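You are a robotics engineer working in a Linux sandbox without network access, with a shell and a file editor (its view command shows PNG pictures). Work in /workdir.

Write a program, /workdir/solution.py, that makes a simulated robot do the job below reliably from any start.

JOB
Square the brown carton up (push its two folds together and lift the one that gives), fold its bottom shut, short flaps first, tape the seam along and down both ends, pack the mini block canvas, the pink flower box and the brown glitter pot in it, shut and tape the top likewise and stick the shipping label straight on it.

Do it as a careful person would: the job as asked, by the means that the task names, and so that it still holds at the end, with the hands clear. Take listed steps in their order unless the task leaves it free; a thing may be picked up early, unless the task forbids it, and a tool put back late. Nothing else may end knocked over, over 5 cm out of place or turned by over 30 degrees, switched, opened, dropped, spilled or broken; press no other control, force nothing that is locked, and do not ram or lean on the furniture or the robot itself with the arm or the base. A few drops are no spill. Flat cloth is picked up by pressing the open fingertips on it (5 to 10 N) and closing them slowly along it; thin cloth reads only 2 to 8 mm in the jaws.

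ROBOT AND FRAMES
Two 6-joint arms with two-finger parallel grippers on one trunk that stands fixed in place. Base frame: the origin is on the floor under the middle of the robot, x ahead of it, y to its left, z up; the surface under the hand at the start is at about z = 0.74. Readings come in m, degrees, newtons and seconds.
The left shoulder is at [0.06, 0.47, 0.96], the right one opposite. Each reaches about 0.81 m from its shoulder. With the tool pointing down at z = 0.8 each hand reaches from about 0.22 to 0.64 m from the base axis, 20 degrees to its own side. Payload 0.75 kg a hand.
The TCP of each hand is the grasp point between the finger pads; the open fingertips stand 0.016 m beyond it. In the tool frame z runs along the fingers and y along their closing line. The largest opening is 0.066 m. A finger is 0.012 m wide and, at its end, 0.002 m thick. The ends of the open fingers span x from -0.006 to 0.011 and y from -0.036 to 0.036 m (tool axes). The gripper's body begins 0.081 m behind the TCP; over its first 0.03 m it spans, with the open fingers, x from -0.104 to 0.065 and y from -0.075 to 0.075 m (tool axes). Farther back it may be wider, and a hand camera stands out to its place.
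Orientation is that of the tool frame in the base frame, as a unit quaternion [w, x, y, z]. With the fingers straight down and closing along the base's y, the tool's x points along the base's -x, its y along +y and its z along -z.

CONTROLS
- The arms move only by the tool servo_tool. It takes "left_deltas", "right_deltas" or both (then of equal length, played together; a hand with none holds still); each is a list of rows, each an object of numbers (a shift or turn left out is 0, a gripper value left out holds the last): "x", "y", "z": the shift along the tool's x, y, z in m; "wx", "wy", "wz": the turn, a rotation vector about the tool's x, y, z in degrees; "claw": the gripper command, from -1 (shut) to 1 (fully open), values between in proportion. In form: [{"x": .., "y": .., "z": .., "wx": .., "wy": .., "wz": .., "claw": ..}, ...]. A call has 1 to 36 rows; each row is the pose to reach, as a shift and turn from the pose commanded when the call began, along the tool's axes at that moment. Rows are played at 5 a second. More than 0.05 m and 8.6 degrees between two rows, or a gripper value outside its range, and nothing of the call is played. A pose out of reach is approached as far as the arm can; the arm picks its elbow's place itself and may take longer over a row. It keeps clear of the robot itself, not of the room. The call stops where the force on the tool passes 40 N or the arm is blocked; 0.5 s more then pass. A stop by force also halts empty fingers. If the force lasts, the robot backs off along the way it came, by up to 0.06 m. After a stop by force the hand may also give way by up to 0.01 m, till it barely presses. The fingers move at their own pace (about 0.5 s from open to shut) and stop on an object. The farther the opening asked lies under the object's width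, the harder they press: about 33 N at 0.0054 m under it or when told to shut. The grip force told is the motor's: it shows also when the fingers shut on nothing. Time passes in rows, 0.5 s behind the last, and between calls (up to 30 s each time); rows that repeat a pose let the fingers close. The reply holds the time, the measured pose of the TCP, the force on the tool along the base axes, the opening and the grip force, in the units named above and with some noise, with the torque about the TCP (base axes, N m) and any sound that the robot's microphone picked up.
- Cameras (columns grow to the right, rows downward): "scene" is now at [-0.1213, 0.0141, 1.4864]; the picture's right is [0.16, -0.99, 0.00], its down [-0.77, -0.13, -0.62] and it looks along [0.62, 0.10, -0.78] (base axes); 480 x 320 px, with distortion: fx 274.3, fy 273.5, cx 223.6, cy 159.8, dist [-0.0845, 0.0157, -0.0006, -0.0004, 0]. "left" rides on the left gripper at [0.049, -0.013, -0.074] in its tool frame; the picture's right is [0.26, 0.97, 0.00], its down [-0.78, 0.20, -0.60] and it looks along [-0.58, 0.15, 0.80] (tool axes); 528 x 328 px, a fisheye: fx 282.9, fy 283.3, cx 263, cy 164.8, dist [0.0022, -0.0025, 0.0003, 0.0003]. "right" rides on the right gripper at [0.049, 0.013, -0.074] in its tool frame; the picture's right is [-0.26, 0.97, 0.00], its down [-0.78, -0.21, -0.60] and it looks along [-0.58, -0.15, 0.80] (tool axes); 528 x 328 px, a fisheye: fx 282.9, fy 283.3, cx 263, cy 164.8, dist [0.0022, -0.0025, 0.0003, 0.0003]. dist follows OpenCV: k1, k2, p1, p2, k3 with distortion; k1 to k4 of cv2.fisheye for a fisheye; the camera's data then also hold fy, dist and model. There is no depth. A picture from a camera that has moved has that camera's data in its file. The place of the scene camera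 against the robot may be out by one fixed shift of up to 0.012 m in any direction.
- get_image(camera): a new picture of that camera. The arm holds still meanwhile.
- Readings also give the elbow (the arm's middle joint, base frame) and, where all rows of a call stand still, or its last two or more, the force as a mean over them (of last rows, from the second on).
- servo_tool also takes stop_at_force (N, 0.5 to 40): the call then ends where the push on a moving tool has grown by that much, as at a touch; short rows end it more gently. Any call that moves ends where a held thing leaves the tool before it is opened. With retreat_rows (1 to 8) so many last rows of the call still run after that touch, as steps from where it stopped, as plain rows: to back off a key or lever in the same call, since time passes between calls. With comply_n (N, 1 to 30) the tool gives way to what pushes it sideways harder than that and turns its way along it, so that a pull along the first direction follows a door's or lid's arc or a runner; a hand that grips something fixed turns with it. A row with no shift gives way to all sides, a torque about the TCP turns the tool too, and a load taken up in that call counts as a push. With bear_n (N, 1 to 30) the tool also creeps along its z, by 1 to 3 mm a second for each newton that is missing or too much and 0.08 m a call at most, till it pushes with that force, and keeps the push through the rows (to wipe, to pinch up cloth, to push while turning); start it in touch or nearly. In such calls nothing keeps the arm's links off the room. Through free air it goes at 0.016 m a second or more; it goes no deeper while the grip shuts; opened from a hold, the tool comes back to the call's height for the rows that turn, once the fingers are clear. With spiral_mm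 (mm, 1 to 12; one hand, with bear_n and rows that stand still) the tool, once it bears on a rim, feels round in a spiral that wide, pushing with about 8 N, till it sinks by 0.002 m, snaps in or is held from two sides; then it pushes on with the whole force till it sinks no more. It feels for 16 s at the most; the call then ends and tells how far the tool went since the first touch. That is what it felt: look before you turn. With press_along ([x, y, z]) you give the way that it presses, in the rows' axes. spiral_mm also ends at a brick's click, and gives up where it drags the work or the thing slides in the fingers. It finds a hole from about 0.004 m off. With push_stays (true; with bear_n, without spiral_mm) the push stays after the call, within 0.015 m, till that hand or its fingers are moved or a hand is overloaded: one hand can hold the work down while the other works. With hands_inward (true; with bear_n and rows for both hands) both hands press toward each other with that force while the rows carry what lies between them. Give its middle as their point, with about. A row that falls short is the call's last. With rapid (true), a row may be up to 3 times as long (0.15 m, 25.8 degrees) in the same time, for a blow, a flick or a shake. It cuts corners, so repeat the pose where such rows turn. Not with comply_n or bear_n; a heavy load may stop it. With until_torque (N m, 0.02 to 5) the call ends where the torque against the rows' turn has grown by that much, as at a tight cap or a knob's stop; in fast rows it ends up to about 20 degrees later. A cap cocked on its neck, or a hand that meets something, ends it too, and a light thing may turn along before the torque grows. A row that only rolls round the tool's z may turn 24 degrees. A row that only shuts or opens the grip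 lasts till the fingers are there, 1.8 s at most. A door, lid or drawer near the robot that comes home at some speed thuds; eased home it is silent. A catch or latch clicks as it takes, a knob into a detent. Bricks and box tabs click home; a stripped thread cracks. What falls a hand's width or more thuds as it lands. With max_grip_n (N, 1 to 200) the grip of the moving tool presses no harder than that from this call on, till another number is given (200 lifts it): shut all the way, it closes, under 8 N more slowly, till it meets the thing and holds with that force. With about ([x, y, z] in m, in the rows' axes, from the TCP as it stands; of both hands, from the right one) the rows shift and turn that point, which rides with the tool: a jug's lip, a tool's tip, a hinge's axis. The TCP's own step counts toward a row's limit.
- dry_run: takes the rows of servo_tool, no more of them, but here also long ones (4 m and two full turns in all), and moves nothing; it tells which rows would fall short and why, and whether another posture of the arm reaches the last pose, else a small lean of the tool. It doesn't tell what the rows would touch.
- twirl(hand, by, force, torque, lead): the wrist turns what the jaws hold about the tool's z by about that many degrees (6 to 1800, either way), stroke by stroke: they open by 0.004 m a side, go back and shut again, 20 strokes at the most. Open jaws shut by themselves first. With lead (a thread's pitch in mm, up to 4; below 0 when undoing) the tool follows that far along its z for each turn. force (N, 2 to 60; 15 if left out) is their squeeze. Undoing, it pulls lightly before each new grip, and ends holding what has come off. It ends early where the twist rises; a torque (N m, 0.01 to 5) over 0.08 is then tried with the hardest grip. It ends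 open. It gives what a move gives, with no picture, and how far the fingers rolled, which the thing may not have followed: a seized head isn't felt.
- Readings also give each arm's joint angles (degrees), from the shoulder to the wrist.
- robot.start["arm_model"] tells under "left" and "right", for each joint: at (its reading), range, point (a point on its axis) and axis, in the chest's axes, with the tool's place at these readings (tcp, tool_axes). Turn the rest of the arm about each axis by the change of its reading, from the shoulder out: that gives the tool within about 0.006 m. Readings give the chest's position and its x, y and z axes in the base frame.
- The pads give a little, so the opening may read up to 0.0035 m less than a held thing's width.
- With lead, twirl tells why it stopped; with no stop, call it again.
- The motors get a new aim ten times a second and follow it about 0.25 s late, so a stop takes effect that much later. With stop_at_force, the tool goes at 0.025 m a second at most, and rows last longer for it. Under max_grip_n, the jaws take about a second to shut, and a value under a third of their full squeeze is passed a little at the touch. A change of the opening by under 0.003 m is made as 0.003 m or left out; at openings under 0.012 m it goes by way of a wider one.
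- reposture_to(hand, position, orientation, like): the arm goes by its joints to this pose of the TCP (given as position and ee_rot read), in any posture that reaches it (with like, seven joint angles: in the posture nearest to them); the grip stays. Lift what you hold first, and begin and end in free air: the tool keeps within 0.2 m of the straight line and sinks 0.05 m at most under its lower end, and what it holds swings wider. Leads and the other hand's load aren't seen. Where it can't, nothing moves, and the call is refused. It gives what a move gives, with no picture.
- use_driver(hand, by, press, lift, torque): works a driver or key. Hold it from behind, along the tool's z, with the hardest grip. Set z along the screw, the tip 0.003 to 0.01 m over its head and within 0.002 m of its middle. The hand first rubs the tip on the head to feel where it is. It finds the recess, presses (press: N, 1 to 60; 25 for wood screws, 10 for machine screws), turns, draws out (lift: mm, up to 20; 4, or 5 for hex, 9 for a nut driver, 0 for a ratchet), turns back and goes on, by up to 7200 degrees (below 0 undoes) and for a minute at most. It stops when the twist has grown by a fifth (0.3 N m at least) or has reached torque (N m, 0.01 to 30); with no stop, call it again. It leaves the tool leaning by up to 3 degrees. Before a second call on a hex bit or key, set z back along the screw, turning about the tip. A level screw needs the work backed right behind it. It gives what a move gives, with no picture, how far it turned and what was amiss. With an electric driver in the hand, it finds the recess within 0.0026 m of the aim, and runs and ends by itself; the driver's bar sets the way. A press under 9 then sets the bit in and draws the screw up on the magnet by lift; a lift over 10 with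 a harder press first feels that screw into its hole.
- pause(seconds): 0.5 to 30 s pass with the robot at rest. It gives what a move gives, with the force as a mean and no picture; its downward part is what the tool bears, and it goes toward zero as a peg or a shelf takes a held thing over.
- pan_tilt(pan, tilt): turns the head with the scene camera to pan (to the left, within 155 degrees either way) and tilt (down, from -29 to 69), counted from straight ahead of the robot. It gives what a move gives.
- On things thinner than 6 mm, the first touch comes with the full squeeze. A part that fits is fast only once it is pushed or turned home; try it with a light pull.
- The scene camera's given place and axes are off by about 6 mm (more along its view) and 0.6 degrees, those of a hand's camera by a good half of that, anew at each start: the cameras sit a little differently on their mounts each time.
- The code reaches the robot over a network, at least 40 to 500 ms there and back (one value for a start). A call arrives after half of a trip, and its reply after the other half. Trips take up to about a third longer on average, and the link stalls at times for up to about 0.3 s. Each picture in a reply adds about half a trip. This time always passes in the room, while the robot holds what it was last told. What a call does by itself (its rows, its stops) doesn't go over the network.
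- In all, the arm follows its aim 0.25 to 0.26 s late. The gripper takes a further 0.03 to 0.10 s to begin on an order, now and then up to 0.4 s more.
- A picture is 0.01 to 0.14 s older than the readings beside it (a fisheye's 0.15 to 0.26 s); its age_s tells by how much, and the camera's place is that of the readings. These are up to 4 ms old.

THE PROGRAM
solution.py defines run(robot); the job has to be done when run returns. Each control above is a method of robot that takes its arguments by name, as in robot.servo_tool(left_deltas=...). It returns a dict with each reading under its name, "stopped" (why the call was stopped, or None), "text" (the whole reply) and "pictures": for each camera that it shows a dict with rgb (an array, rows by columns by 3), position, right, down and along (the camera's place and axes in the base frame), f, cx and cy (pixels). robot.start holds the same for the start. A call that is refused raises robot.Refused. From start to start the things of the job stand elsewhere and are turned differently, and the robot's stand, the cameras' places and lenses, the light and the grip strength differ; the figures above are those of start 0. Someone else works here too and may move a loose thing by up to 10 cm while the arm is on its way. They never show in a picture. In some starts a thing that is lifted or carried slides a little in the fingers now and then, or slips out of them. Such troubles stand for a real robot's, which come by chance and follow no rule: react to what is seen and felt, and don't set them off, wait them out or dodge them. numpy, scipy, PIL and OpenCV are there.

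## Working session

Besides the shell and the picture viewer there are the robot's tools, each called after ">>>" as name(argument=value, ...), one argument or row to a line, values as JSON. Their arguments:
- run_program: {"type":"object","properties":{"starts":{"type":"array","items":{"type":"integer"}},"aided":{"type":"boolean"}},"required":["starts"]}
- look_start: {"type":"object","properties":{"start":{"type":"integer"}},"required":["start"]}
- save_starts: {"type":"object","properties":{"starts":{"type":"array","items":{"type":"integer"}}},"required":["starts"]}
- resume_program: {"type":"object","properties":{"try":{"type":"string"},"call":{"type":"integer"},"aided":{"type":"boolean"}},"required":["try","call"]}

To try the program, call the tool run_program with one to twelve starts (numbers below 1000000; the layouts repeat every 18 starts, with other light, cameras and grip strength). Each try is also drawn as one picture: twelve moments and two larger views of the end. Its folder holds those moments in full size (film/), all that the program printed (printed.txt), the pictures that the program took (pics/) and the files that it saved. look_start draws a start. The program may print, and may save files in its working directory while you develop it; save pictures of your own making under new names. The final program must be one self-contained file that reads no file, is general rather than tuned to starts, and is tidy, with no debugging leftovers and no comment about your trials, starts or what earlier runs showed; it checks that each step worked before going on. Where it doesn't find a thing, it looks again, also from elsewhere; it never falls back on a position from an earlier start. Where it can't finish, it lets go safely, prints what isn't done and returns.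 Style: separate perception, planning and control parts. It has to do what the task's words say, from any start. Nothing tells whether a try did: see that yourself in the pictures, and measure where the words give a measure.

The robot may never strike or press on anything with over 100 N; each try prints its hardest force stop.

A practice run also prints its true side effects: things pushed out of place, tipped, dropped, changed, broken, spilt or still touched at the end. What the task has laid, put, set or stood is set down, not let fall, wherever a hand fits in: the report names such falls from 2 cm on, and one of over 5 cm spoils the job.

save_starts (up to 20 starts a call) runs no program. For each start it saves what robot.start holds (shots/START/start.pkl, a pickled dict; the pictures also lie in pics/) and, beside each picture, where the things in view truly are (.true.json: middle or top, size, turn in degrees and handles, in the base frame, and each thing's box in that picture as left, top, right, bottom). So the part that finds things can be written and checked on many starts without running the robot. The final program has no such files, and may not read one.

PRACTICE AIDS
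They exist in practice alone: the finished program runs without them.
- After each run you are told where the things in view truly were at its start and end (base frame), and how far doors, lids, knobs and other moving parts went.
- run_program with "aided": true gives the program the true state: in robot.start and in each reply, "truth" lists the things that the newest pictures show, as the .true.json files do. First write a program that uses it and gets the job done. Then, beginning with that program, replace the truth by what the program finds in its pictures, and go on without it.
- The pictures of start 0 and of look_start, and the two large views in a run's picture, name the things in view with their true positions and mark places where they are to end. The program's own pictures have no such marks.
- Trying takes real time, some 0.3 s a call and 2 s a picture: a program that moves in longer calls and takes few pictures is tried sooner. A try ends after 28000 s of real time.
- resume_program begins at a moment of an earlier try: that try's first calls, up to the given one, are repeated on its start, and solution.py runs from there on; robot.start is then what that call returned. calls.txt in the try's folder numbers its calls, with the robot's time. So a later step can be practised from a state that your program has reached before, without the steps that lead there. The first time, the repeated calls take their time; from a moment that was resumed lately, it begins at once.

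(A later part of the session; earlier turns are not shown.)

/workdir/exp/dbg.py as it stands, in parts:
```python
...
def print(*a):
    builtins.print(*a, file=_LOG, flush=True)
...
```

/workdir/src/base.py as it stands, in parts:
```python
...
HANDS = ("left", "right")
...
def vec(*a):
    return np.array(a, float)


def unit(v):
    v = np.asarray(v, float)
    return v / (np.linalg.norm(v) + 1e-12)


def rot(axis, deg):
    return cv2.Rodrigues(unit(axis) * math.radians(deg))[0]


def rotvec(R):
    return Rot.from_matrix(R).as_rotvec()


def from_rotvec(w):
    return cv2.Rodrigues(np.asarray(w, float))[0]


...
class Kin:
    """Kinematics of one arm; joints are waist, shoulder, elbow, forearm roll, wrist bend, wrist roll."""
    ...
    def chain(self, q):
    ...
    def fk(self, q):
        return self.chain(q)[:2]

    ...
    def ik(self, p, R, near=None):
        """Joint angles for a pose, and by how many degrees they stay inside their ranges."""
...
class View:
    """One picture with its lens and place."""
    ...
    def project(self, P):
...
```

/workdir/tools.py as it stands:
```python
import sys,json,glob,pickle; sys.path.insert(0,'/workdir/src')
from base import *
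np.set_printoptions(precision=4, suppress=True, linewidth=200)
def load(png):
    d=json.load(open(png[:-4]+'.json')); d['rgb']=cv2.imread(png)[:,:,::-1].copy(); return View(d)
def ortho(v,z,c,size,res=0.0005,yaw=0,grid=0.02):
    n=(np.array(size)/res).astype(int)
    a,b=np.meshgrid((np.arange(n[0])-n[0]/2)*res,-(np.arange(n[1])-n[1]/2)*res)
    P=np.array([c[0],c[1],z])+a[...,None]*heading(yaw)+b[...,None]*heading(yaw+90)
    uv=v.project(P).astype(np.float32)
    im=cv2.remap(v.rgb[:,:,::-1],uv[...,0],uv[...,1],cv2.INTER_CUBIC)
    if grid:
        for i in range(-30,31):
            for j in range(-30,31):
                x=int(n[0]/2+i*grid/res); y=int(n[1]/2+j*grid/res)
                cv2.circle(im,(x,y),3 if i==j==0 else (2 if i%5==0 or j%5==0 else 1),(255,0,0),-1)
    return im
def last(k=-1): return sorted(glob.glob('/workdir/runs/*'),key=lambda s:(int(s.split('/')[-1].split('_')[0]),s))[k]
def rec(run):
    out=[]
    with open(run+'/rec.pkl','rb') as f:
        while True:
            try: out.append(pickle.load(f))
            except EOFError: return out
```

View /workdir/v/a.png

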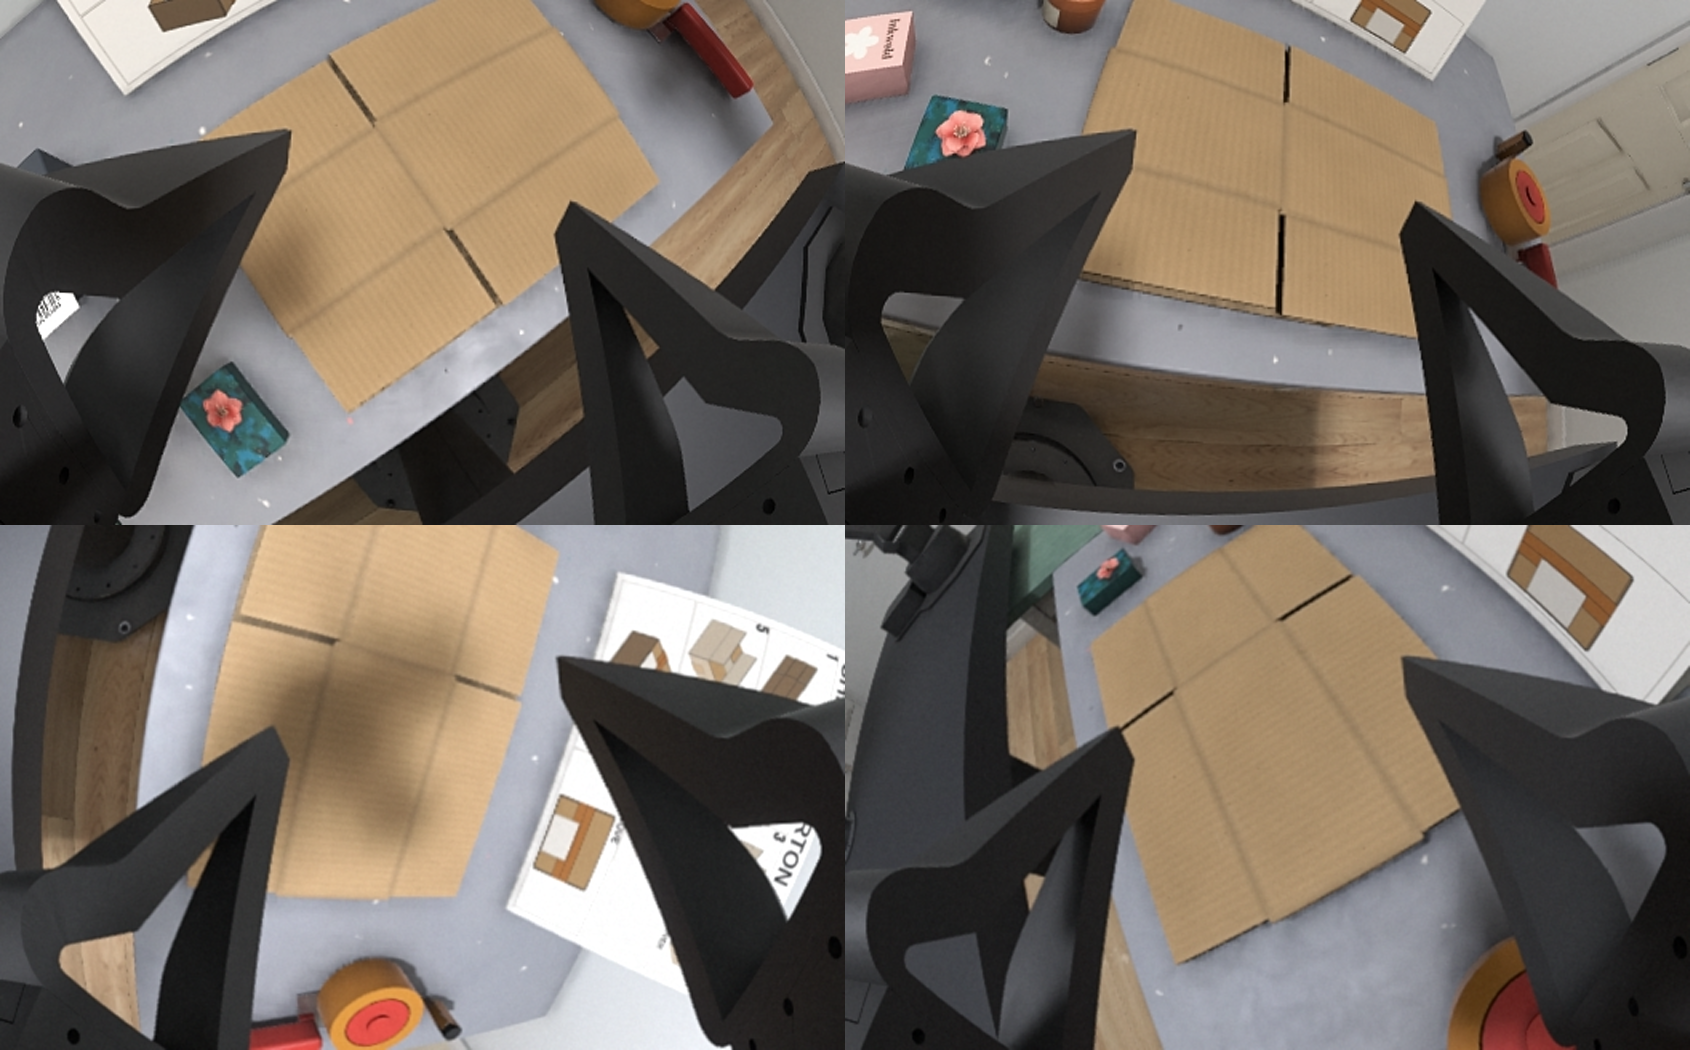

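```bash
cd /workdir; cat > an1.py <<'E'
from tools import *
def readpose(r,h):
    w,x,y,z=r[h+'_ee_rot']; return np.array(r[h+'_position']),Rot.from_quat([x,y,z,w]).as_matrix()
for run in ['runs/007_start0','runs/007_start9']:
    L=rec(run); D={h:[] for h in HANDS}
    for i,(n,k,o) in enumerate(L):
        if n=='note':
            _,h,aim=o; r=L[i-1][2]; K=Kin(h); q=np.array(r[h+'_joint angles'])[[0,1,3,4,5,6]]
            qm=K.ik(*readpose(r,h),q)[0]; qc=K.ik(*aim,q)[0]
            p,R,pts,ax=K.chain(qm)
            Jw=np.cross(ax,pts[3]-pts)[:3]
            F=np.array(r.get(h+'_mean force',r[h+'_ft_force'])); T=np.array(r[h+'_ft_torque'])
            D[h].append(np.r_[qm-qc,Jw@F,ax[3:]@T,ax[3:]@np.cross(p-pts[3],F)])
    for h in HANDS:
        A=np.array(D[h]); print(run,h)
        for j in range(6):
            c=np.polyfit(A[:,6+j],A[:,j],1); print('  j',j,'deg/Nm',c,'res',(A[:,j]-np.polyval(c,A[:,6+j])).std().round(3),'max dq',np.abs(A[:,j]).max().round(2),'tau',np.abs(A[:,6+j]).max().round(2))
print(A[:,:12].round(2))
E
python3 an1.py
```

```text
runs/007_start0 left
  j 0 deg/Nm [0.0638 0.102 ] res 0.16 max dq 0.58 tau 0.69
  j 1 deg/Nm [0.3219 0.2643] res 0.159 max dq 1.51 tau 3.66
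  j 2 deg/Nm [ 0.1519 -0.0237] res 0.324 max dq 0.58 tau 1.41
  j 3 deg/Nm [ 0.5385 -0.3301] res 0.257 max dq 0.87 tau 0.17
  j 4 deg/Nm [0.4747 0.1783] res 0.296 max dq 0.62 tau 0.37
  j 5 deg/Nm [-0.1919  0.2003] res 0.366 max dq 0.84 tau 0.15
runs/007_start0 right
  j 0 deg/Nm [-0.1966 -0.1548] res 0.208 max dq 0.67 tau 0.32
  j 1 deg/Nm [0.3395 0.0417] res 0.368 max dq 1.17 tau 2.59
  j 2 deg/Nm [0.3408 0.046 ] res 0.544 max dq 1.43 tau 1.69
  j 3 deg/Nm [-0.6934  0.328 ] res 0.524 max dq 2.22 tau 0.19
  j 4 deg/Nm [0.7886 0.2433] res 0.292 max dq 0.68 tau 0.32
  j 5 deg/Nm [ 7.7606 -0.297 ] res 0.454 max dq 2.47 tau 0.11
runs/007_start9 left
  j 0 deg/Nm [0.1551 0.1801] res 0.127 max dq 0.36 tau 0.61
  j 1 deg/Nm [0.3229 0.4336] res 0.38 max dq 1.57 tau 3.34
  j 2 deg/Nm [ 0.4638 -0.0764] res 0.706 max dq 1.88 tau 1.26
  j 3 deg/Nm [ 1.7834 -0.6416] res 0.617 max dq 2.99 tau 0.17
  j 4 deg/Nm [0.9026 0.2613] res 0.418 max dq 1.09 tau 0.38
  j 5 deg/Nm [-1.8002  0.2142] res 0.747 max dq 2.91 tau 0.11
runs/007_start9 right
  j 0 deg/Nm [ 0.304  -0.1416] res 0.19 max dq 0.45 tau 0.27
  j 1 deg/Nm [ 0.4692 -0.0142] res 0.238 max dq 1.28 tau 2.35
  j 2 deg/Nm [0.4329 0.1455] res 0.366 max dq 1.28 tau 1.47
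  j 3 deg/Nm [0.7354 0.213 ] res 0.549 max dq 1.84 tau 0.14
  j 4 deg/Nm [1.2901 0.236 ] res 0.331 max dq 0.89 tau 0.27
  j 5 deg/Nm [ 0.517  -0.0125] res 0.747 max dq 2.31 tau 0.11
[[-0.32 -0.34  0.47  0.61  0.1  -0.63  0.03 -0.87  1.18 -0.09  0.02 -0.04]
 [-0.21 -0.37  0.72  0.37 -0.03 -0.47 -0.23 -1.29  1.04 -0.11  0.24 -0.08]
 [-0.15 -0.11 -0.26  0.16  0.57 -0.4  -0.08 -1.17 -0.85 -0.12 -0.04 -0.11]
 [-0.19 -0.54  0.53  0.37 -0.13  0.09  0.06 -0.84  1.47  0.06 -0.23  0.02]
 [-0.23 -0.59  0.02  0.41  0.57 -0.53 -0.09 -1.37 -1.15 -0.12  0.19 -0.06]
 [-0.45  0.34  0.21  0.67  0.29 -0.5  -0.06  0.81  1.17  0.09  0.09  0.05]
 [ 0.21 -0.67  1.28  0.25 -0.68  0.62  0.09 -1.36  0.89  0.09 -0.23  0.02]
 [ 0.36 -0.29 -0.8  -1.84  0.89  2.31  0.06  0.34 -1.01 -0.11  0.26 -0.1 ]
 [-0.03 -0.88  0.95 -0.11 -0.25  0.74 -0.13 -0.69  1.39  0.13 -0.25  0.08]
 [-0.   -0.61  1.03  0.39 -0.13 -0.2   0.15 -0.98  1.2  -0.09 -0.21 -0.02]
 [-0.11  1.15 -0.75  0.35  0.31  0.24 -0.01  2.35 -0.99  0.11  0.18 -0.01]
 [-0.19  1.28 -0.16  0.4   0.84 -0.95 -0.04  2.27 -1.04 -0.13  0.22 -0.04]
 [-0.32 -0.42 -0.05  0.33  0.46 -0.42  0.27 -1.23  0.68  0.06 -0.18 -0.02]
 [-0.29  0.84 -0.15  0.25  0.16  0.14 -0.14  2.05 -1.18  0.1   0.21  0.09]
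 [-0.21 -0.71  0.1   0.07  0.81 -0.43 -0.18 -1.42 -1.01 -0.14  0.27 -0.04]
 [-0.15  1.2  -0.41  0.43  0.41  0.05  0.19  2.34 -0.88 -0.14 -0.22  0.01]]
```

```bash
cd /workdir; cat > an2.py <<'E'
from tools import *
import copy
def feats(v):
    f=cv2.GaussianBlur(v.rgb.astype(np.float32),(0,0),0.7)+4
    L=np.log(f); return L[...,0]-L[...,2], L.mean(2)
def model(c,yaw):
    # u along long axis (to the left), origin front wall centre; v towards top flaps
    G=rot(Z,yaw); E=[]
    def seg(a,b,kind,n):
        a=np.array(a);b=np.array(b)
        for t in np.linspace(.08,.92,n): E.append((c+G@(a+(b-a)*t),G@unit(b-a),kind))
    zb=.0126; zl=lambda y:.0126-.0058*(y+.05)/.16
    for s in(1,-1):
        seg((s*.0555,-.27,zb),(s*.0555,-.055,zb),1,16); seg((s*.052,-.045,zl(-.045)),(s*.052,.11,zl(.11)),1,12)
        seg((s*.0555,-.05,zb-.001),(s*.132,-.05,zb-.001),1,10)
    seg((-.05,-.05,zb),(.05,-.05,zb),1,8)
    def out(a,b,n): seg(a,b,0,n)
    out((.1355,-.267,zb),(.1355,-.053,zb),16); out((.132,-.047,zl(-.047)),(.132,.107,zl(.107)),12)
    out((-.1355,-.053,zb),(-.1355,-.267,zb),16); out((-.132,.107,zl(.107)),(-.132,-.047,zl(-.047)),12)
    out((-.1355,-.267,zb),(-.056,-.267,zb),6); out((-.055,-.27,zb),(.055,-.27,zb),8); out((.056,-.267,zb),(.1355,-.267,zb),6)
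    out((.132,.107,zl(.107)),(.056,.107,zl(.107)),6); out((.05,.11,zl(.11)),(-.05,.11,zl(.11)),8); out((-.056,.107,zl(.107)),(-.132,.107,zl(.107)),6)
    return np.array([e[0] for e in E]),np.array([e[1] for e in E]),np.array([e[2] for e in E])
def samp(im,uv): return cv2.remap(im,uv[...,0].astype(np.float32),uv[...,1].astype(np.float32),cv2.INTER_LINEAR,borderMode=cv2.BORDER_REPLICATE)
def fit(v,P,T,kind,dbg=None):
    ch,lum=feats(v); v0=v; x=np.zeros(6)
    def moved(x):
        w=copy.copy(v0); w.p=v0.p+x[:3]; w.R=from_rotvec(x[3:])@v0.R; return w
    dark=cv2.dilate((cv2.morphologyEx((lum<np.log(75)).astype(np.uint8),cv2.MORPH_OPEN,np.ones((9,9)))),np.ones((7,7))).astype(np.float32)
    for rng in [45,35,25,15,10,6,4,3,3]:
        w=moved(x); uv=w.project(P); t=w.project(P+T*.001)-uv; t/=np.linalg.norm(t,axis=1)[:,None]; n=np.c_[-t[:,1],t[:,0]]
        inn=w.project(P+np.cross(Z,T)*.001)-uv; n*=np.sign((n*inn).sum(1))[:,None]
        s=np.arange(-rng-4,rng+4.01,.5); g=uv[:,None]+n[:,None]*s[None,:,None]
        C=np.mean([samp(ch,g+t[:,None]*k) for k in(-2,0,2)],0); Lm=np.mean([samp(lum,g+t[:,None]*k) for k in(-2,0,2)],0)
        Rr=C+Lm*0.7
        e=(Rr[:,10:-6]-Rr[:,6:-10])*(C[:,16:]>.4)*(C[:,:-16]<.3)*4
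        ln=(Lm[:,16:]+Lm[:,:-16])/2-Lm[:,8:-8]; ln*=(C[:,16:]>.4)*(C[:,:-16]>.4)*(np.abs(Lm[:,16:]-Lm[:,:-16])<.15); ln*=15
        sc=np.where(kind[:,None]==0,e,ln)*(samp(dark,g)[:,8:-8]<.5)
        k=sc.argmax(1); best=sc.max(1); d=s[8:-8][k]
        ok=(best>.5)&(uv[:,0]>4)&(uv[:,0]<v.rgb.shape[1]-5)&(uv[:,1]>4)&(uv[:,1]<v.rgb.shape[0]-5)
        if rng>20: ok&=kind==0
        tgt=uv+n*d[:,None]
        f=lambda x:np.r_[((moved(x).project(P[ok])-tgt[ok])*n[ok]).sum(1),x[:3]/.03*max(1,rng/4),x[3:]/.1]
        r=least_squares(f,x,loss='soft_l1' if rng>10 else 'cauchy',f_scale=max(.5,rng/6),x_scale=[.01]*3+[.03]*3); x=r.x
    res=np.abs(f(x)[:-6])
    if dbg is not None:
        im=v.rgb[:,:,::-1].copy()
        for a in moved(x).project(P): cv2.circle(im,tuple(int(round(b)) for b in a),1,(255,0,0),-1)
        dbg.append(im)
    return moved(x),x,np.median(res),(res<1).sum()
if __name__=='__main__':
  for run,c,yaw in [('runs/007_start0',vec(.4223,-.118,.74),4.4),('runs/007_start9',vec(.435,-.09,.74),0)]:
    L=rec(run); P,T,kind=model(c,yaw); out=[]; dbg=[]
    for i,(n,k,o) in enumerate(L):
        if n=='get_image' and k['camera']!='scene':
            h=k['camera']; v=View(o['pictures'][h]); r=L[i-2][2]
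            w,x,res,cnt=fit(v,P,T,kind,dbg)
            q=np.array(r[h+'_joint angles'])[[0,1,3,4,5,6]]; p=np.array(r[h+'_position'])
            dR=w.R@v.R.T; tcp=w.p+dR@(p-v.p)
            print(h[0],q.round(0),'dTCP',((tcp-p)*1000).round(0),'rot',np.degrees(x[3:]).round(1),'tool',(np.degrees(x[3:])@Kin(h).fk(q)[1]).round(1),res.round(2),cnt)
            out.append((h,r,v.p,v.R,w.p,w.R,res,cnt,L[i-1][2][2]))
    pickle.dump(out,open(run+'/true.pkl','wb'))
  cv2.imwrite('v/a.png',cv2.resize(np.vstack([np.hstack(dbg[k*4:k*4+4]) for k in (0,1,4,5)]),None,fx=.75,fy=.75,interpolation=cv2.INTER_AREA))
E
python3 an2.py
```

```text
l [46. 26. 81. 56. 38. 84.] dTCP [-12.  -6. -19.] rot [ 4.6 -3.8 -3.8] tool [-2.3 -3.6  5.6] 0.05 145
l [ 66.  34.  70.  -4.  31. 124.] dTCP [-5. -5. -7.] rot [ 3.2 -4.7 -3.2] tool [ 0.2 -1.8  6.3] 0.02 121
l [ 48.  40.  55.  38.  51. 101.] dTCP [ -6.  -4. -18.] rot [ 4.7 -3.8 -2.4] tool [-1.1 -4.5  4.6] 0.06 120
l [62. 43. 45.  4. 77.  4.] dTCP [ 8. -3. -6.] rot [ 3.2 -5.5 -1.4] tool [-5.8  0.   3. ] 0.1 132
l [66. 27. 68. -1. 66.  0.] dTCP [ 9. -5. -3.] rot [ 2.9 -5.7 -2.3] tool [-5.3  0.2  4.2] 0.07 139
l [  63.   26.   87.  -33.   18. -140.] dTCP [-11. -14.  -5.] rot [ 2.9 -4.5 -4.4] tool [-0.3  0.6  6.9] 0.05 135
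l [60. 36. 53.  5. 78. -9.] dTCP [ 9. -4. -6.] rot [ 3.3 -5.4 -1.5] tool [-5.7  1.3  3. ] 0.11 134
l [  70.   30.   78.  -43.   39. -108.] dTCP [ -7. -15.   1.] rot [ 2.2 -5.  -3.9] tool [-0.3  2.8  6. ] 0.02 147
l [ 58.  46.  41.  -8.  68. -98.] dTCP [  2. -10.  -1.] rot [ 3.4 -4.7 -1.6] tool [0.8 4.5 3.9] 0.35 131
l [ 76.  37.  57. -29.  75. -36.] dTCP [  5. -12.   5.] rot [ 1.6 -6.  -2.2] tool [-5.1  2.8  3.2] 0.1 128
l [ 72.  31.  71. -14.  37. 127.] dTCP [-3. -5. -4.] rot [ 2.7 -4.9 -3. ] tool [ 0.7 -1.9  6. ] 0.02 122
l [ 75.  35.  54. -19.  53. 140.] dTCP [ 0. -5. -1.] rot [ 2.5 -4.9 -1.6] tool [ 1.9 -2.3  4.8] 0.01 129
l [37. 37. 82. 83. 47. 62.] dTCP [-20.  -9. -21.] rot [ 4.8 -3.  -4.7] tool [-3.9 -4.1  4.7] 0.16 132
l [70. 46. 36. -3. 80. 31.] dTCP [ 8. -3. -3.] rot [ 2.7 -5.7 -0.6] tool [-5.2 -2.6  2.5] 0.33 141
l [ 80.  26. 103. -96.  43. -51.] dTCP [-16. -22.   3.] rot [ 1.3 -4.3 -5.8] tool [-4.3  2.5  5.5] 0.06 137
l [  70.   24.   80.  -44.   41. -112.] dTCP [ -6. -14.   1.] rot [ 2.1 -5.  -3.6] tool [-0.2  2.9  5.8] 0.02 151
r [ 55.  -4. 100.  -4.  76.  55.] dTCP [ 4. -3.  3.] rot [-1.4  0.2 -3.8] tool [ 1.8 -0.   3.6] 0.06 138
r [  9.   9. 102.  43.  65.  83.] dTCP [ 0.  3. -2.] rot [-1.1  4.1 -1.1] tool [ 2.4 -1.3  3.4] 0.46 131
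r [ 14.   8.  98.  28.  59. 142.] dTCP [-0. -3. -3.] rot [-0.4  3.1 -2.2] tool [ 0.4 -1.9  3.3] 0.34 129
r [ 38.  23.  62.   1.  83. 148.] dTCP [ 1. -2.  1.] rot [-1.6  0.8 -4.1] tool [-0.6 -2.2  3.9] 0.41 137
r [ 19. -47. 154.  49.  23. 107.] dTCP [ 3.  4. -1.] rot [2.  3.4 0.2] tool [ 2.4 -0.8  3. ] 0.04 144
r [ 46. -13. 118.   2.  46. 102.] dTCP [5. 1. 1.] rot [-1.   2.1 -3.3] tool [ 1.9 -1.3  3.3] 0.02 121
r [  6.   3. 107.  46.  65.  78.] dTCP [-0.  2. -2.] rot [-0.6  4.1 -0.9] tool [ 2.4 -0.9  3.3] 0.39 138
r [ 33.  41.  29.   2. 104. 167.] dTCP [ 2. -4.  0.] rot [-1.8  1.2 -4.6] tool [-0.9 -2.1  4.5] 0.05 138
r [-17.  14. 110.  63.  78.  71.] dTCP [ 0.  5. -1.] rot [0.3 4.6 0.8] tool [ 2.7 -1.3  3.6] 0.41 160
r [ 36.  24.  59.   8.  88. 124.] dTCP [ 2.  0. -2.] rot [-2.5  1.3 -3.8] tool [ 0.6 -2.7  3.9] 0.04 127
r [43.  5. 95.  6. 75. 48.] dTCP [ 2. -2.  2.] rot [-1.9  1.  -3.4] tool [2.  0.3 3.5] 0.05 137
r [ -0.  19.  94.  48.  72. 105.] dTCP [-2.  1. -3.] rot [-0.5  4.1 -0.8] tool [ 1.7 -1.8  3.4] 0.09 138
r [-10.  10. 105.  56.  79.  64.] dTCP [-0.  3. -2.] rot [-0.3  4.7  0.2] tool [ 2.8 -0.6  3.7] 0.43 153
r [ 49. -15. 129.  -7.  51.  21.] dTCP [ 2. -2.  1.] rot [-0.7  0.8 -3.3] tool [1.1 1.1 3.1] 0.08 127
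r [  6.   5. 103.  41.  63. 114.] dTCP [-1. -0. -3.] rot [-0.2  3.7 -1.4] tool [ 1.4 -1.7  3.2] 0.04 143
r [ 18.  -0. 112.  30.  46. 134.] dTCP [ 1. -1. -3.] rot [ 0.2  3.2 -1.8] tool [ 1.  -1.8  3. ] 0.05 132
l [ 57.  43.  36.  -2.  89. -52.] dTCP [-1.  0.  3.] rot [-2.4  2.1  1.1] tool [ 1.1 -2.7 -1.7] 0.01 131
l [  64.   29.   64.  -19.   49. -158.] dTCP [ 0.  8. -0.] rot [-2.2  2.6  1.4] tool [-1.7 -0.2 -3.3] 0.09 143
l [  64.   31.   64.  -22.   49. -140.] dTCP [-0.  8. -1.] rot [-2.3  2.7  1.4] tool [-1.6 -0.8 -3.4] 0.08 142
l [ 62.  48.  30. -14.  88. -71.] dTCP [-1.  1.  1.] rot [-2.3  2.5  0.9] tool [ 0.5 -3.  -1.9] 0.35 131
l [ 87.  27.  94. -74.  60. -50.] dTCP [ 3. 10. -5.] rot [-1.4  3.1  1.7] tool [ 1.2 -2.3 -2.8] 0.04 127
l [61. 37. 55.  4. 72.  1.] dTCP [ 2. -0.  6.] rot [-2.1  2.4  1.7] tool [ 2.6 -0.8 -2.4] 0.14 134
l [64. 22. 75. -1. 64. -2.] dTCP [1. 1. 4.] rot [-2.2  2.4  1.8] tool [ 2.3 -1.  -2.7] 0.25 142
l [  60.   22.   94.  -33.   15. -141.] dTCP [ 3. 10. -1.] rot [-2.3  2.6  2. ] tool [-0.5  0.1 -4. ] 0.09 144
l [66. 38. 45. -5. 86. -6.] dTCP [1. 0. 5.] rot [-2.1  2.4  1.1] tool [ 2.7 -1.1 -1.8] 0.06 133
l [ 58.  30.  62.   6.  74. -12.] dTCP [2. 1. 5.] rot [-2.4  2.3  1.6] tool [ 2.5 -1.4 -2.2] 0.22 137
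l [  68.   25.   85.  -44.   36. -107.] dTCP [ 2.  9. -1.] rot [-2.1  3.1  1.6] tool [-0.8 -1.6 -3.7] 0.06 147
l [  56.   39.   54.   -7.   61. -100.] dTCP [-3.  3.  2.] rot [-2.4  2.3  1.6] tool [-0.9 -2.1 -2.9] 0.22 127
l [ 74.  31.  67. -30.  70. -36.] dTCP [-2.  2. -1.] rot [-2.1  2.5  1.5] tool [ 1.6 -2.  -2.6] 0.02 134
l [ 70.  26.  79. -13.  33. 125.] dTCP [6. 7. 5.] rot [-1.8  2.9  1.9] tool [-0.3  1.1 -3.8] 0.11 137
l [ 74.  28.  66. -19.  47. 140.] dTCP [5. 6. 4.] rot [-1.5  3.   1.5] tool [-1.1  1.1 -3.4] 0.04 145
l [71. 41. 47. -7. 74. 44.] dTCP [3. 2. 5.] rot [-2.   2.5  1.2] tool [ 2.4  1.  -2.2] 0.13 138
r [ 19. -14. 126.  15.  56. -70.] dTCP [1. 1. 1.] rot [-0.8 -1.8  3.1] tool [ 0.9  0.1 -3.6] 0.1 121
r [ 33.  -6. 117.  23.  52.  40.] dTCP [ 3. -2.  2.] rot [-0.4 -2.7  2.7] tool [-0.3 -1.2 -3.6] 0.11 109
r [ -3.   8. 117.  64.  60.  87.] dTCP [-5. -4. -8.] rot [-2.1 -2.2  1.4] tool [-0.9 -1.1 -3.1] 0.41 135
r [57.  1. 94. -4. 78. 57.] dTCP [5. 2. 4.] rot [ 0.4 -1.5  3.3] tool [-0.8 -1.2 -3.3] 0.03 135
r [13. 11. 99. 43. 63. 87.] dTCP [ 1. -1. -4.] rot [-2.1 -2.4  1.9] tool [-0.6 -1.9 -3.1] 0.17 102
r [ 17.  11.  95.  27.  58. 146.] dTCP [-4. -5. -2.] rot [-1.1 -2.6  2.1] tool [-1.3  0.6 -3.2] 0.46 129
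r [ 40.  28.  54.   1.  86. 151.] dTCP [-1. -1.  2.] rot [-0.6 -2.2  2.6] tool [-1.7  0.5 -3. ] 0.05 124
r [ 31. -42. 151.  29.  15. 132.] dTCP [-0. -5. -1.] rot [-1.9 -2.7  1.5] tool [-0.6  0.7 -3.5] 0.03 138
r [ 49.  -8. 113.   0.  46. 105.] dTCP [ 3. -0.  5.] rot [-0.6 -2.1  2.9] tool [-0.9 -0.1 -3.5] 0.02 115
r [ 10.   4. 104.  46.  63.  82.] dTCP [ 1. -5. -5.] rot [-1.5 -2.4  1.6] tool [-0.7 -1.2 -2.9] 0.36 120
r [ 41.  16.  82.  -2.  89. -22.] dTCP [3. 4. 1.] rot [ 0.5 -0.9  3.1] tool [ 1.  -0.8 -3. ] 0.06 114
r [-12.  16. 110.  66.  75.  72.] dTCP [ -4.  -2. -10.] rot [-2.1 -2.2  1.2] tool [-0.5 -1.6 -2.8] 0.45 146
r [ 38.  31.  47.   8.  93. 127.] dTCP [ 2.  0. -1.] rot [-0.8 -1.9  2.4] tool [-1.3 -0.7 -2.8] 0.06 130
r [45.  9. 90.  6. 76. 50.] dTCP [ 5. -0.  3.] rot [ 0.6 -1.6  3.1] tool [-0.7 -1.1 -3.3] 0.03 114
r [  3.  20.  92.  48.  70. 108.] dTCP [-4. -5. -6.] rot [-1.3 -2.7  1.6] tool [-1.3 -0.6 -3.1] 0.05 124
r [ -5.  10. 104.  58.  76.  66.] dTCP [-1. -5. -9.] rot [-1.5 -2.5  1.2] tool [-0.4 -1.3 -2.8] 0.06 142
```

```bash
cd /workdir; cat > an3.py <<'E'
from tools import *
def readpose(r,h):
    w,x,y,z=r[h+'_ee_rot']; return np.array(r[h+'_position']),Rot.from_quat([x,y,z,w]).as_matrix()
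for run in ['runs/007_start0','runs/007_start9']:
    D=pickle.load(open(run+'/true.pkl','rb'))
    for h in HANDS:
        K=Kin(h); d=[x for x in D if x[0]==h]
        Q=[K.ik(*readpose(x[1],h),np.array(x[1][h+'_joint angles'])[[0,1,3,4,5,6]])[0] for x in d]
        def grav(q):
            p,R,pts,ax=K.chain(q); m=[(0.8,(pts[1]+pts[2])/2,2),(.7,(pts[2]+pts[3])/2,4),(.9,(pts[3]+p)/2,5)]
            return np.array([sum(ax[j]@np.cross(c-pts[j],-9.81*Z*mm) for mm,c,last in m if j<last) for j in range(6)])
        G=[grav(q) for q in Q]
        for mode in ['off','off+sag']:
            def f(x):
                out=[]
                for q,g,e in zip(Q,G,d):
                    p0,R0=K.fk(q); cp=R0.T@(e[2]-p0); cR=R0.T@e[3]
                    dq=x[:6].copy()
                    if mode!='off': dq[1:5]+=x[12:16]*g[1:5]
                    p,R=K.fk(q+dq); pc=p+R@(cp+x[6:9]/1000); Rc=R@from_rotvec(np.radians(x[9:12]))@cR
                    # error at the looked-at point and in angle
                    look=e[4]+e[5][:,2]*.3
                    out.append(np.r_[(pc+Rc[:,2]*.3-look)*1000,np.degrees(rotvec(Rc@e[5].T))*3])
                return np.r_[np.ravel(out),x[6:9]/3,x[9:12]/.3,x[:6]/5,x[12:]/1]
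            r=least_squares(f,np.zeros(16),loss='soft_l1'); e=f(r.x)[:6*len(d)].reshape(-1,6)
            print(run[-6:],h,mode,r.x.round(2),'rms mm',e[:,:3].std(0).round(1),'deg',(e[:,3:].std(0)/3).round(2))
        for mode in ['wrist','tcp']:
            def f(x):
                out=[]
                for q,e in zip(Q,d):
                    r=e[1]; p,R,pts,ax=K.chain(q); F=np.array(r.get(h+'_mean force',r[h+'_ft_force'])); T=np.array(r[h+'_ft_torque'])
                    tau=np.r_[np.cross(ax,(pts[3] if mode=='wrist' else p)-pts)[:3]@F,ax[3:]@T]
                    pc,Rc=K.fk(q-x[6:]*tau); A=from_rotvec(np.radians(x[3:6])); a=e[8]; o=vec(.35,0,1)
                    out.append(np.r_[(pc-(A@(a[0]-o)+o+x[:3]/1000))*1000,np.degrees(rotvec(Rc@(A@a[1]).T))*3])
                return np.ravel(out)
            r=least_squares(f,np.zeros(12),loss='soft_l1'); e=f(r.x).reshape(-1,6)
            print('    cmd',mode,r.x.round(2),'rms mm',e[:,:3].std(0).round(1),'deg',(e[:,3:].std(0)/3).round(2))
        print('    start',rec(run)[0][2][h+'_ee_rot'])
E
python3 an3.py
```

```text
start0 left off [ 1.68  0.79 -0.61 -5.86  0.04 -0.13 -2.79  2.72  3.59 -0.51 -0.17 -0.01  0.    0.    0.    0.  ] rms mm [0.4 0.5 0.7] deg [0.1  0.16 0.1 ]
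start0 left off+sag [ 1.67  1.94 -0.36 -5.87  0.2  -0.13 -2.41  2.73  2.11 -0.53 -0.22 -0.01 -0.1  -0.16 -0.24 -0.05] rms mm [0.4 0.5 0.4] deg [0.13 0.19 0.13]
    cmd wrist [-0.07  0.04 -2.44  0.45 -0.08  0.1   0.23  0.3   0.21  0.93  0.79 -0.81] rms mm [1.5 0.7 1.9] deg [0.24 0.21 0.26]
    cmd tcp [-0.11 -0.27 -4.56  0.65 -0.08  0.18 -0.    0.05 -0.26  0.77 -1.18 -0.56] rms mm [2.3 2.7 1.6] deg [0.28 0.31 0.41]
    start [-0.005, 0.002, 1.0, 0.006]
start0 right off [ 0.4   0.65 -1.22 -1.56  2.09  4.56  0.28  2.88  1.43  0.19  0.01 -0.    0.    0.    0.    0.  ] rms mm [0.5 0.7 1.2] deg [0.28 0.19 0.12]
start0 right off+sag [ 0.44  1.24 -0.66 -1.62  2.12  4.58  0.08  2.67  1.11  0.16  0.01 -0.   -0.09 -0.19 -0.13  0.22] rms mm [0.6 0.6 0.6] deg [0.33 0.17 0.12]
    cmd wrist [-0.74 -0.29  0.65  0.19  0.21  0.08 -0.21  0.28  0.24  0.42  0.23  2.6 ] rms mm [1.4 1.2 1.8] deg [0.21 0.23 0.19]
    cmd tcp [-0.8  -0.48  1.64  0.29  0.01  0.06  0.12  0.18 -0.02  0.59 -0.07  1.64] rms mm [2.  1.8 2.7] deg [0.26 0.33 0.2 ]
    start [-0.006, -0.002, 1.0, -0.006]
start9 left off [-0.91 -0.98  1.13  2.56 -0.78  0.87 -2.02 -0.87 -0.46  0.02 -0.24  0.01  0.    0.    0.    0.  ] rms mm [0.5 0.7 1. ] deg [0.12 0.13 0.11]
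start9 left off+sag [-0.95 -2.29  0.26  2.63 -0.98  0.8  -2.19 -0.84  0.36  0.02 -0.15  0.01  0.13  0.29  0.13  0.19] rms mm [0.5 0.5 1. ] deg [0.1  0.13 0.11]
    cmd wrist [-0.41 -0.28 -3.28  0.73 -0.23 -0.12  0.    0.31  0.31 -0.09  0.49  1.64] rms mm [1.1 1.3 1.4] deg [0.18 0.17 0.29]
    cmd tcp [ 0.04 -1.22 -5.    0.85 -0.17 -0.06 -0.04 -0.02 -0.16  0.11 -0.86  1.3 ] rms mm [1.7 2.7 2.3] deg [0.28 0.23 0.38]
    start [-0.006, 0.001, 1.0, 0.005]
start9 right off [ 0.63 -0.28  0.62 -1.14 -1.45 -2.31 -4.31  0.33 -2.78 -0.19  0.05 -0.02  0.    0.    0.    0.  ] rms mm [0.6 0.5 1.1] deg [0.33 0.21 0.09]
start9 right off+sag [ 0.56 -0.77  1.38 -1.02 -1.41 -2.35 -4.36  0.55 -1.73 -0.15  0.06 -0.02  0.05 -0.18  0.34  0.32] rms mm [0.4 0.6 0.9] deg [0.31 0.2  0.09]
    cmd wrist [-0.78 -0.49  1.15  0.26  0.34 -0.03  0.35  0.35  0.29 -0.82  0.6   4.12] rms mm [1.3 1.1 1.7] deg [0.19 0.16 0.28]
    cmd tcp [-1.24 -0.84  2.84  0.42  0.22  0.04 -0.02  0.26  0.02 -0.56  0.41  4.7 ] rms mm [1.8 1.5 3.5] deg [0.3  0.3  0.26]
    start [-0.004, -0.003, 1.0, -0.006]
```

```bash
cd /workdir; cat > an4.py <<'E'
from tools import *
def readpose(r,h):
    w,x,y,z=r[h+'_ee_rot']; return np.array(r[h+'_position']),Rot.from_quat([x,y,z,w]).as_matrix()
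DOWN=np.diag([-1.,1,-1])
for run in ['runs/007_start0','runs/007_start9']:
    L=rec(run)
    for h in HANDS:
        K=Kin(h); p0,R0=readpose(L[0][2],h); aim=(p0,DOWN); S=[]
        for n,k,o in L:
            if n=='reposture_to' and k['hand']==h: break
            if n=='servo_tool' and h+'_deltas' in k:
                r=k[h+'_deltas'][-1]; aim=(aim[0]+aim[1]@vec(r['x'],r['y'],r['z']),aim[1]@from_rotvec(np.radians([r['wx'],r['wy'],r['wz']])))
                if h+'_mean force' in o: S.append((aim,o))
        S=[((p0,DOWN),L[0][2])]+S
        def parts(o):
            q=K.ik(*readpose(o,h),np.array(o[h+'_joint angles'])[[0,1,3,4,5,6]])[0]
            p,R,pts,ax=K.chain(q); F=np.array(o.get(h+'_mean force',o[h+'_ft_force'])); T=np.array(o[h+'_ft_torque'])
            tau=np.r_[np.cross(ax,pts[3]-pts)[:3]@F,ax[3:]@T]
            m=[(0.8,(pts[1]+pts[2])/2,2),(.7,(pts[2]+pts[3])/2,4),(.9,(pts[3]+p)/2,5)]
            return q,tau,np.array([sum(ax[j]@np.cross(c-pts[j],-9.81*Z*mm) for mm,c,last in m if j<last) for j in range(6)])
        PP=[parts(o) for a,o in S]
        def f(x):
            out=[]
            for (a,o),(q,tau,g) in zip(S,PP):
                qc=K.ik(a[0]+x[:3]/1000,a[1],q)[0]
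                out.append(q-qc-x[3:9]*tau-np.r_[0,x[9:13],0]*g)
            return np.ravel(out)
        r=least_squares(f,np.zeros(13),loss='cauchy',f_scale=.1); e=f(r.x).reshape(-1,6)
        print(run[-6:],h,r.x.round(2),'med',np.median(np.abs(e),0).round(2),'start',e[0].round(2))
print(np.c_[e,[p[0] for p in PP]].round(2))
E
python3 an4.py
```

```text
start0 left [ 0.08  1.09  7.92  0.27  0.33  0.19  1.03  0.22  1.18  0.15 -0.04 -0.24  0.52] med [0.06 0.07 0.14 0.09 0.11 0.16] start [ 0.04 -0.    0.19  0.07 -0.11 -0.13]
start0 right [ 1.05 -0.8   6.5  -0.1   0.35  0.28  1.23  1.1   1.74  0.12  0.08  0.52  0.15] med [0.19 0.1  0.19 0.05 0.09 0.18] start [ 0.21  0.06  0.19 -0.11 -0.08  0.02]
start9 left [ 1.13 -1.88  5.51  0.4   0.34  0.92  1.03  1.87 -0.66  0.07  0.28 -0.06 -0.49] med [0.08 0.18 0.19 0.11 0.12 0.19] start [-0.09 -0.   -0.27  0.04 -0.12 -0.22]
start9 right [-1.46 -1.72  6.46  0.15  0.5   0.65  0.93  0.85  1.05  0.16 -0.05  0.19 -0.54] med [0.15 0.09 0.2  0.06 0.1  0.34] start [-0.02 -0.02  0.12 -0.1  -0.07 -0.36]
[[ -0.02  -0.02   0.12  -0.1   -0.07  -0.36  50.85  10.11  75.85  -0.08  94.85  50.5 ]
 [ -0.02   0.65  -0.38   0.18   0.    -0.46  19.09 -14.04 125.62  14.66  55.77 -69.87]
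 [ -0.05   0.65   0.02   0.24  -0.17  -0.54  33.16  -5.49 116.58  23.39  51.9   40.15]
 [  0.29   0.55  -0.06  -0.3    0.05  -0.    -3.24   7.46 116.81  64.04  59.83  86.96]
 [ -0.29  -0.02  -0.2    0.37   0.    -0.37  57.44   1.42  93.64  -3.48  77.55  57.16]
 [  0.14   0.18   0.49  -0.     0.3   -0.26  13.17  10.86  99.17  43.27  62.96  86.69]
 [ -0.09   0.01  -0.78   0.06   0.29  -0.39  17.26  10.72  94.6   26.67  58.33 145.86]
 [  0.39  -0.11   0.51  -0.03  -0.3    0.42  39.85  28.12  54.09   0.79  85.71 151.18]
 [  0.12   0.59  -0.02   0.03   0.86   0.07  31.   -41.72 151.18  29.11  14.57 132.26]
 [ -0.08  -0.22   0.19  -0.08   0.09   0.15  48.81  -8.23 113.37   0.02  46.02 105.63]
 [  0.4    0.05  -0.    -0.05  -0.14   0.03  10.26   4.54 104.49  45.83  63.25  82.15]
 [  0.02   0.01  -0.15   0.01   0.07   0.07  41.02  15.59  82.28  -2.09  89.11 -22.02]
 [  0.29   0.02   0.07  -0.    -0.03  -0.57 -12.36  15.44 110.28  65.43  75.17  71.98]
 [ -0.15   0.09  -0.76   0.07   0.84  -0.56  37.95  30.63  46.87   7.72  92.61 127.17]
 [ -0.2   -0.11   0.67   0.05  -0.01  -0.21  45.31   9.05  89.74   5.93  75.8   50.56]
 [  0.21  -0.08   0.32  -0.39   0.37  -0.05   3.22  19.77  91.96  48.32  70.22 108.13]
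 [  0.35   0.02  -0.22   0.02   0.1    0.34  -5.13  10.45 104.4   57.83  76.03  66.45]]
```

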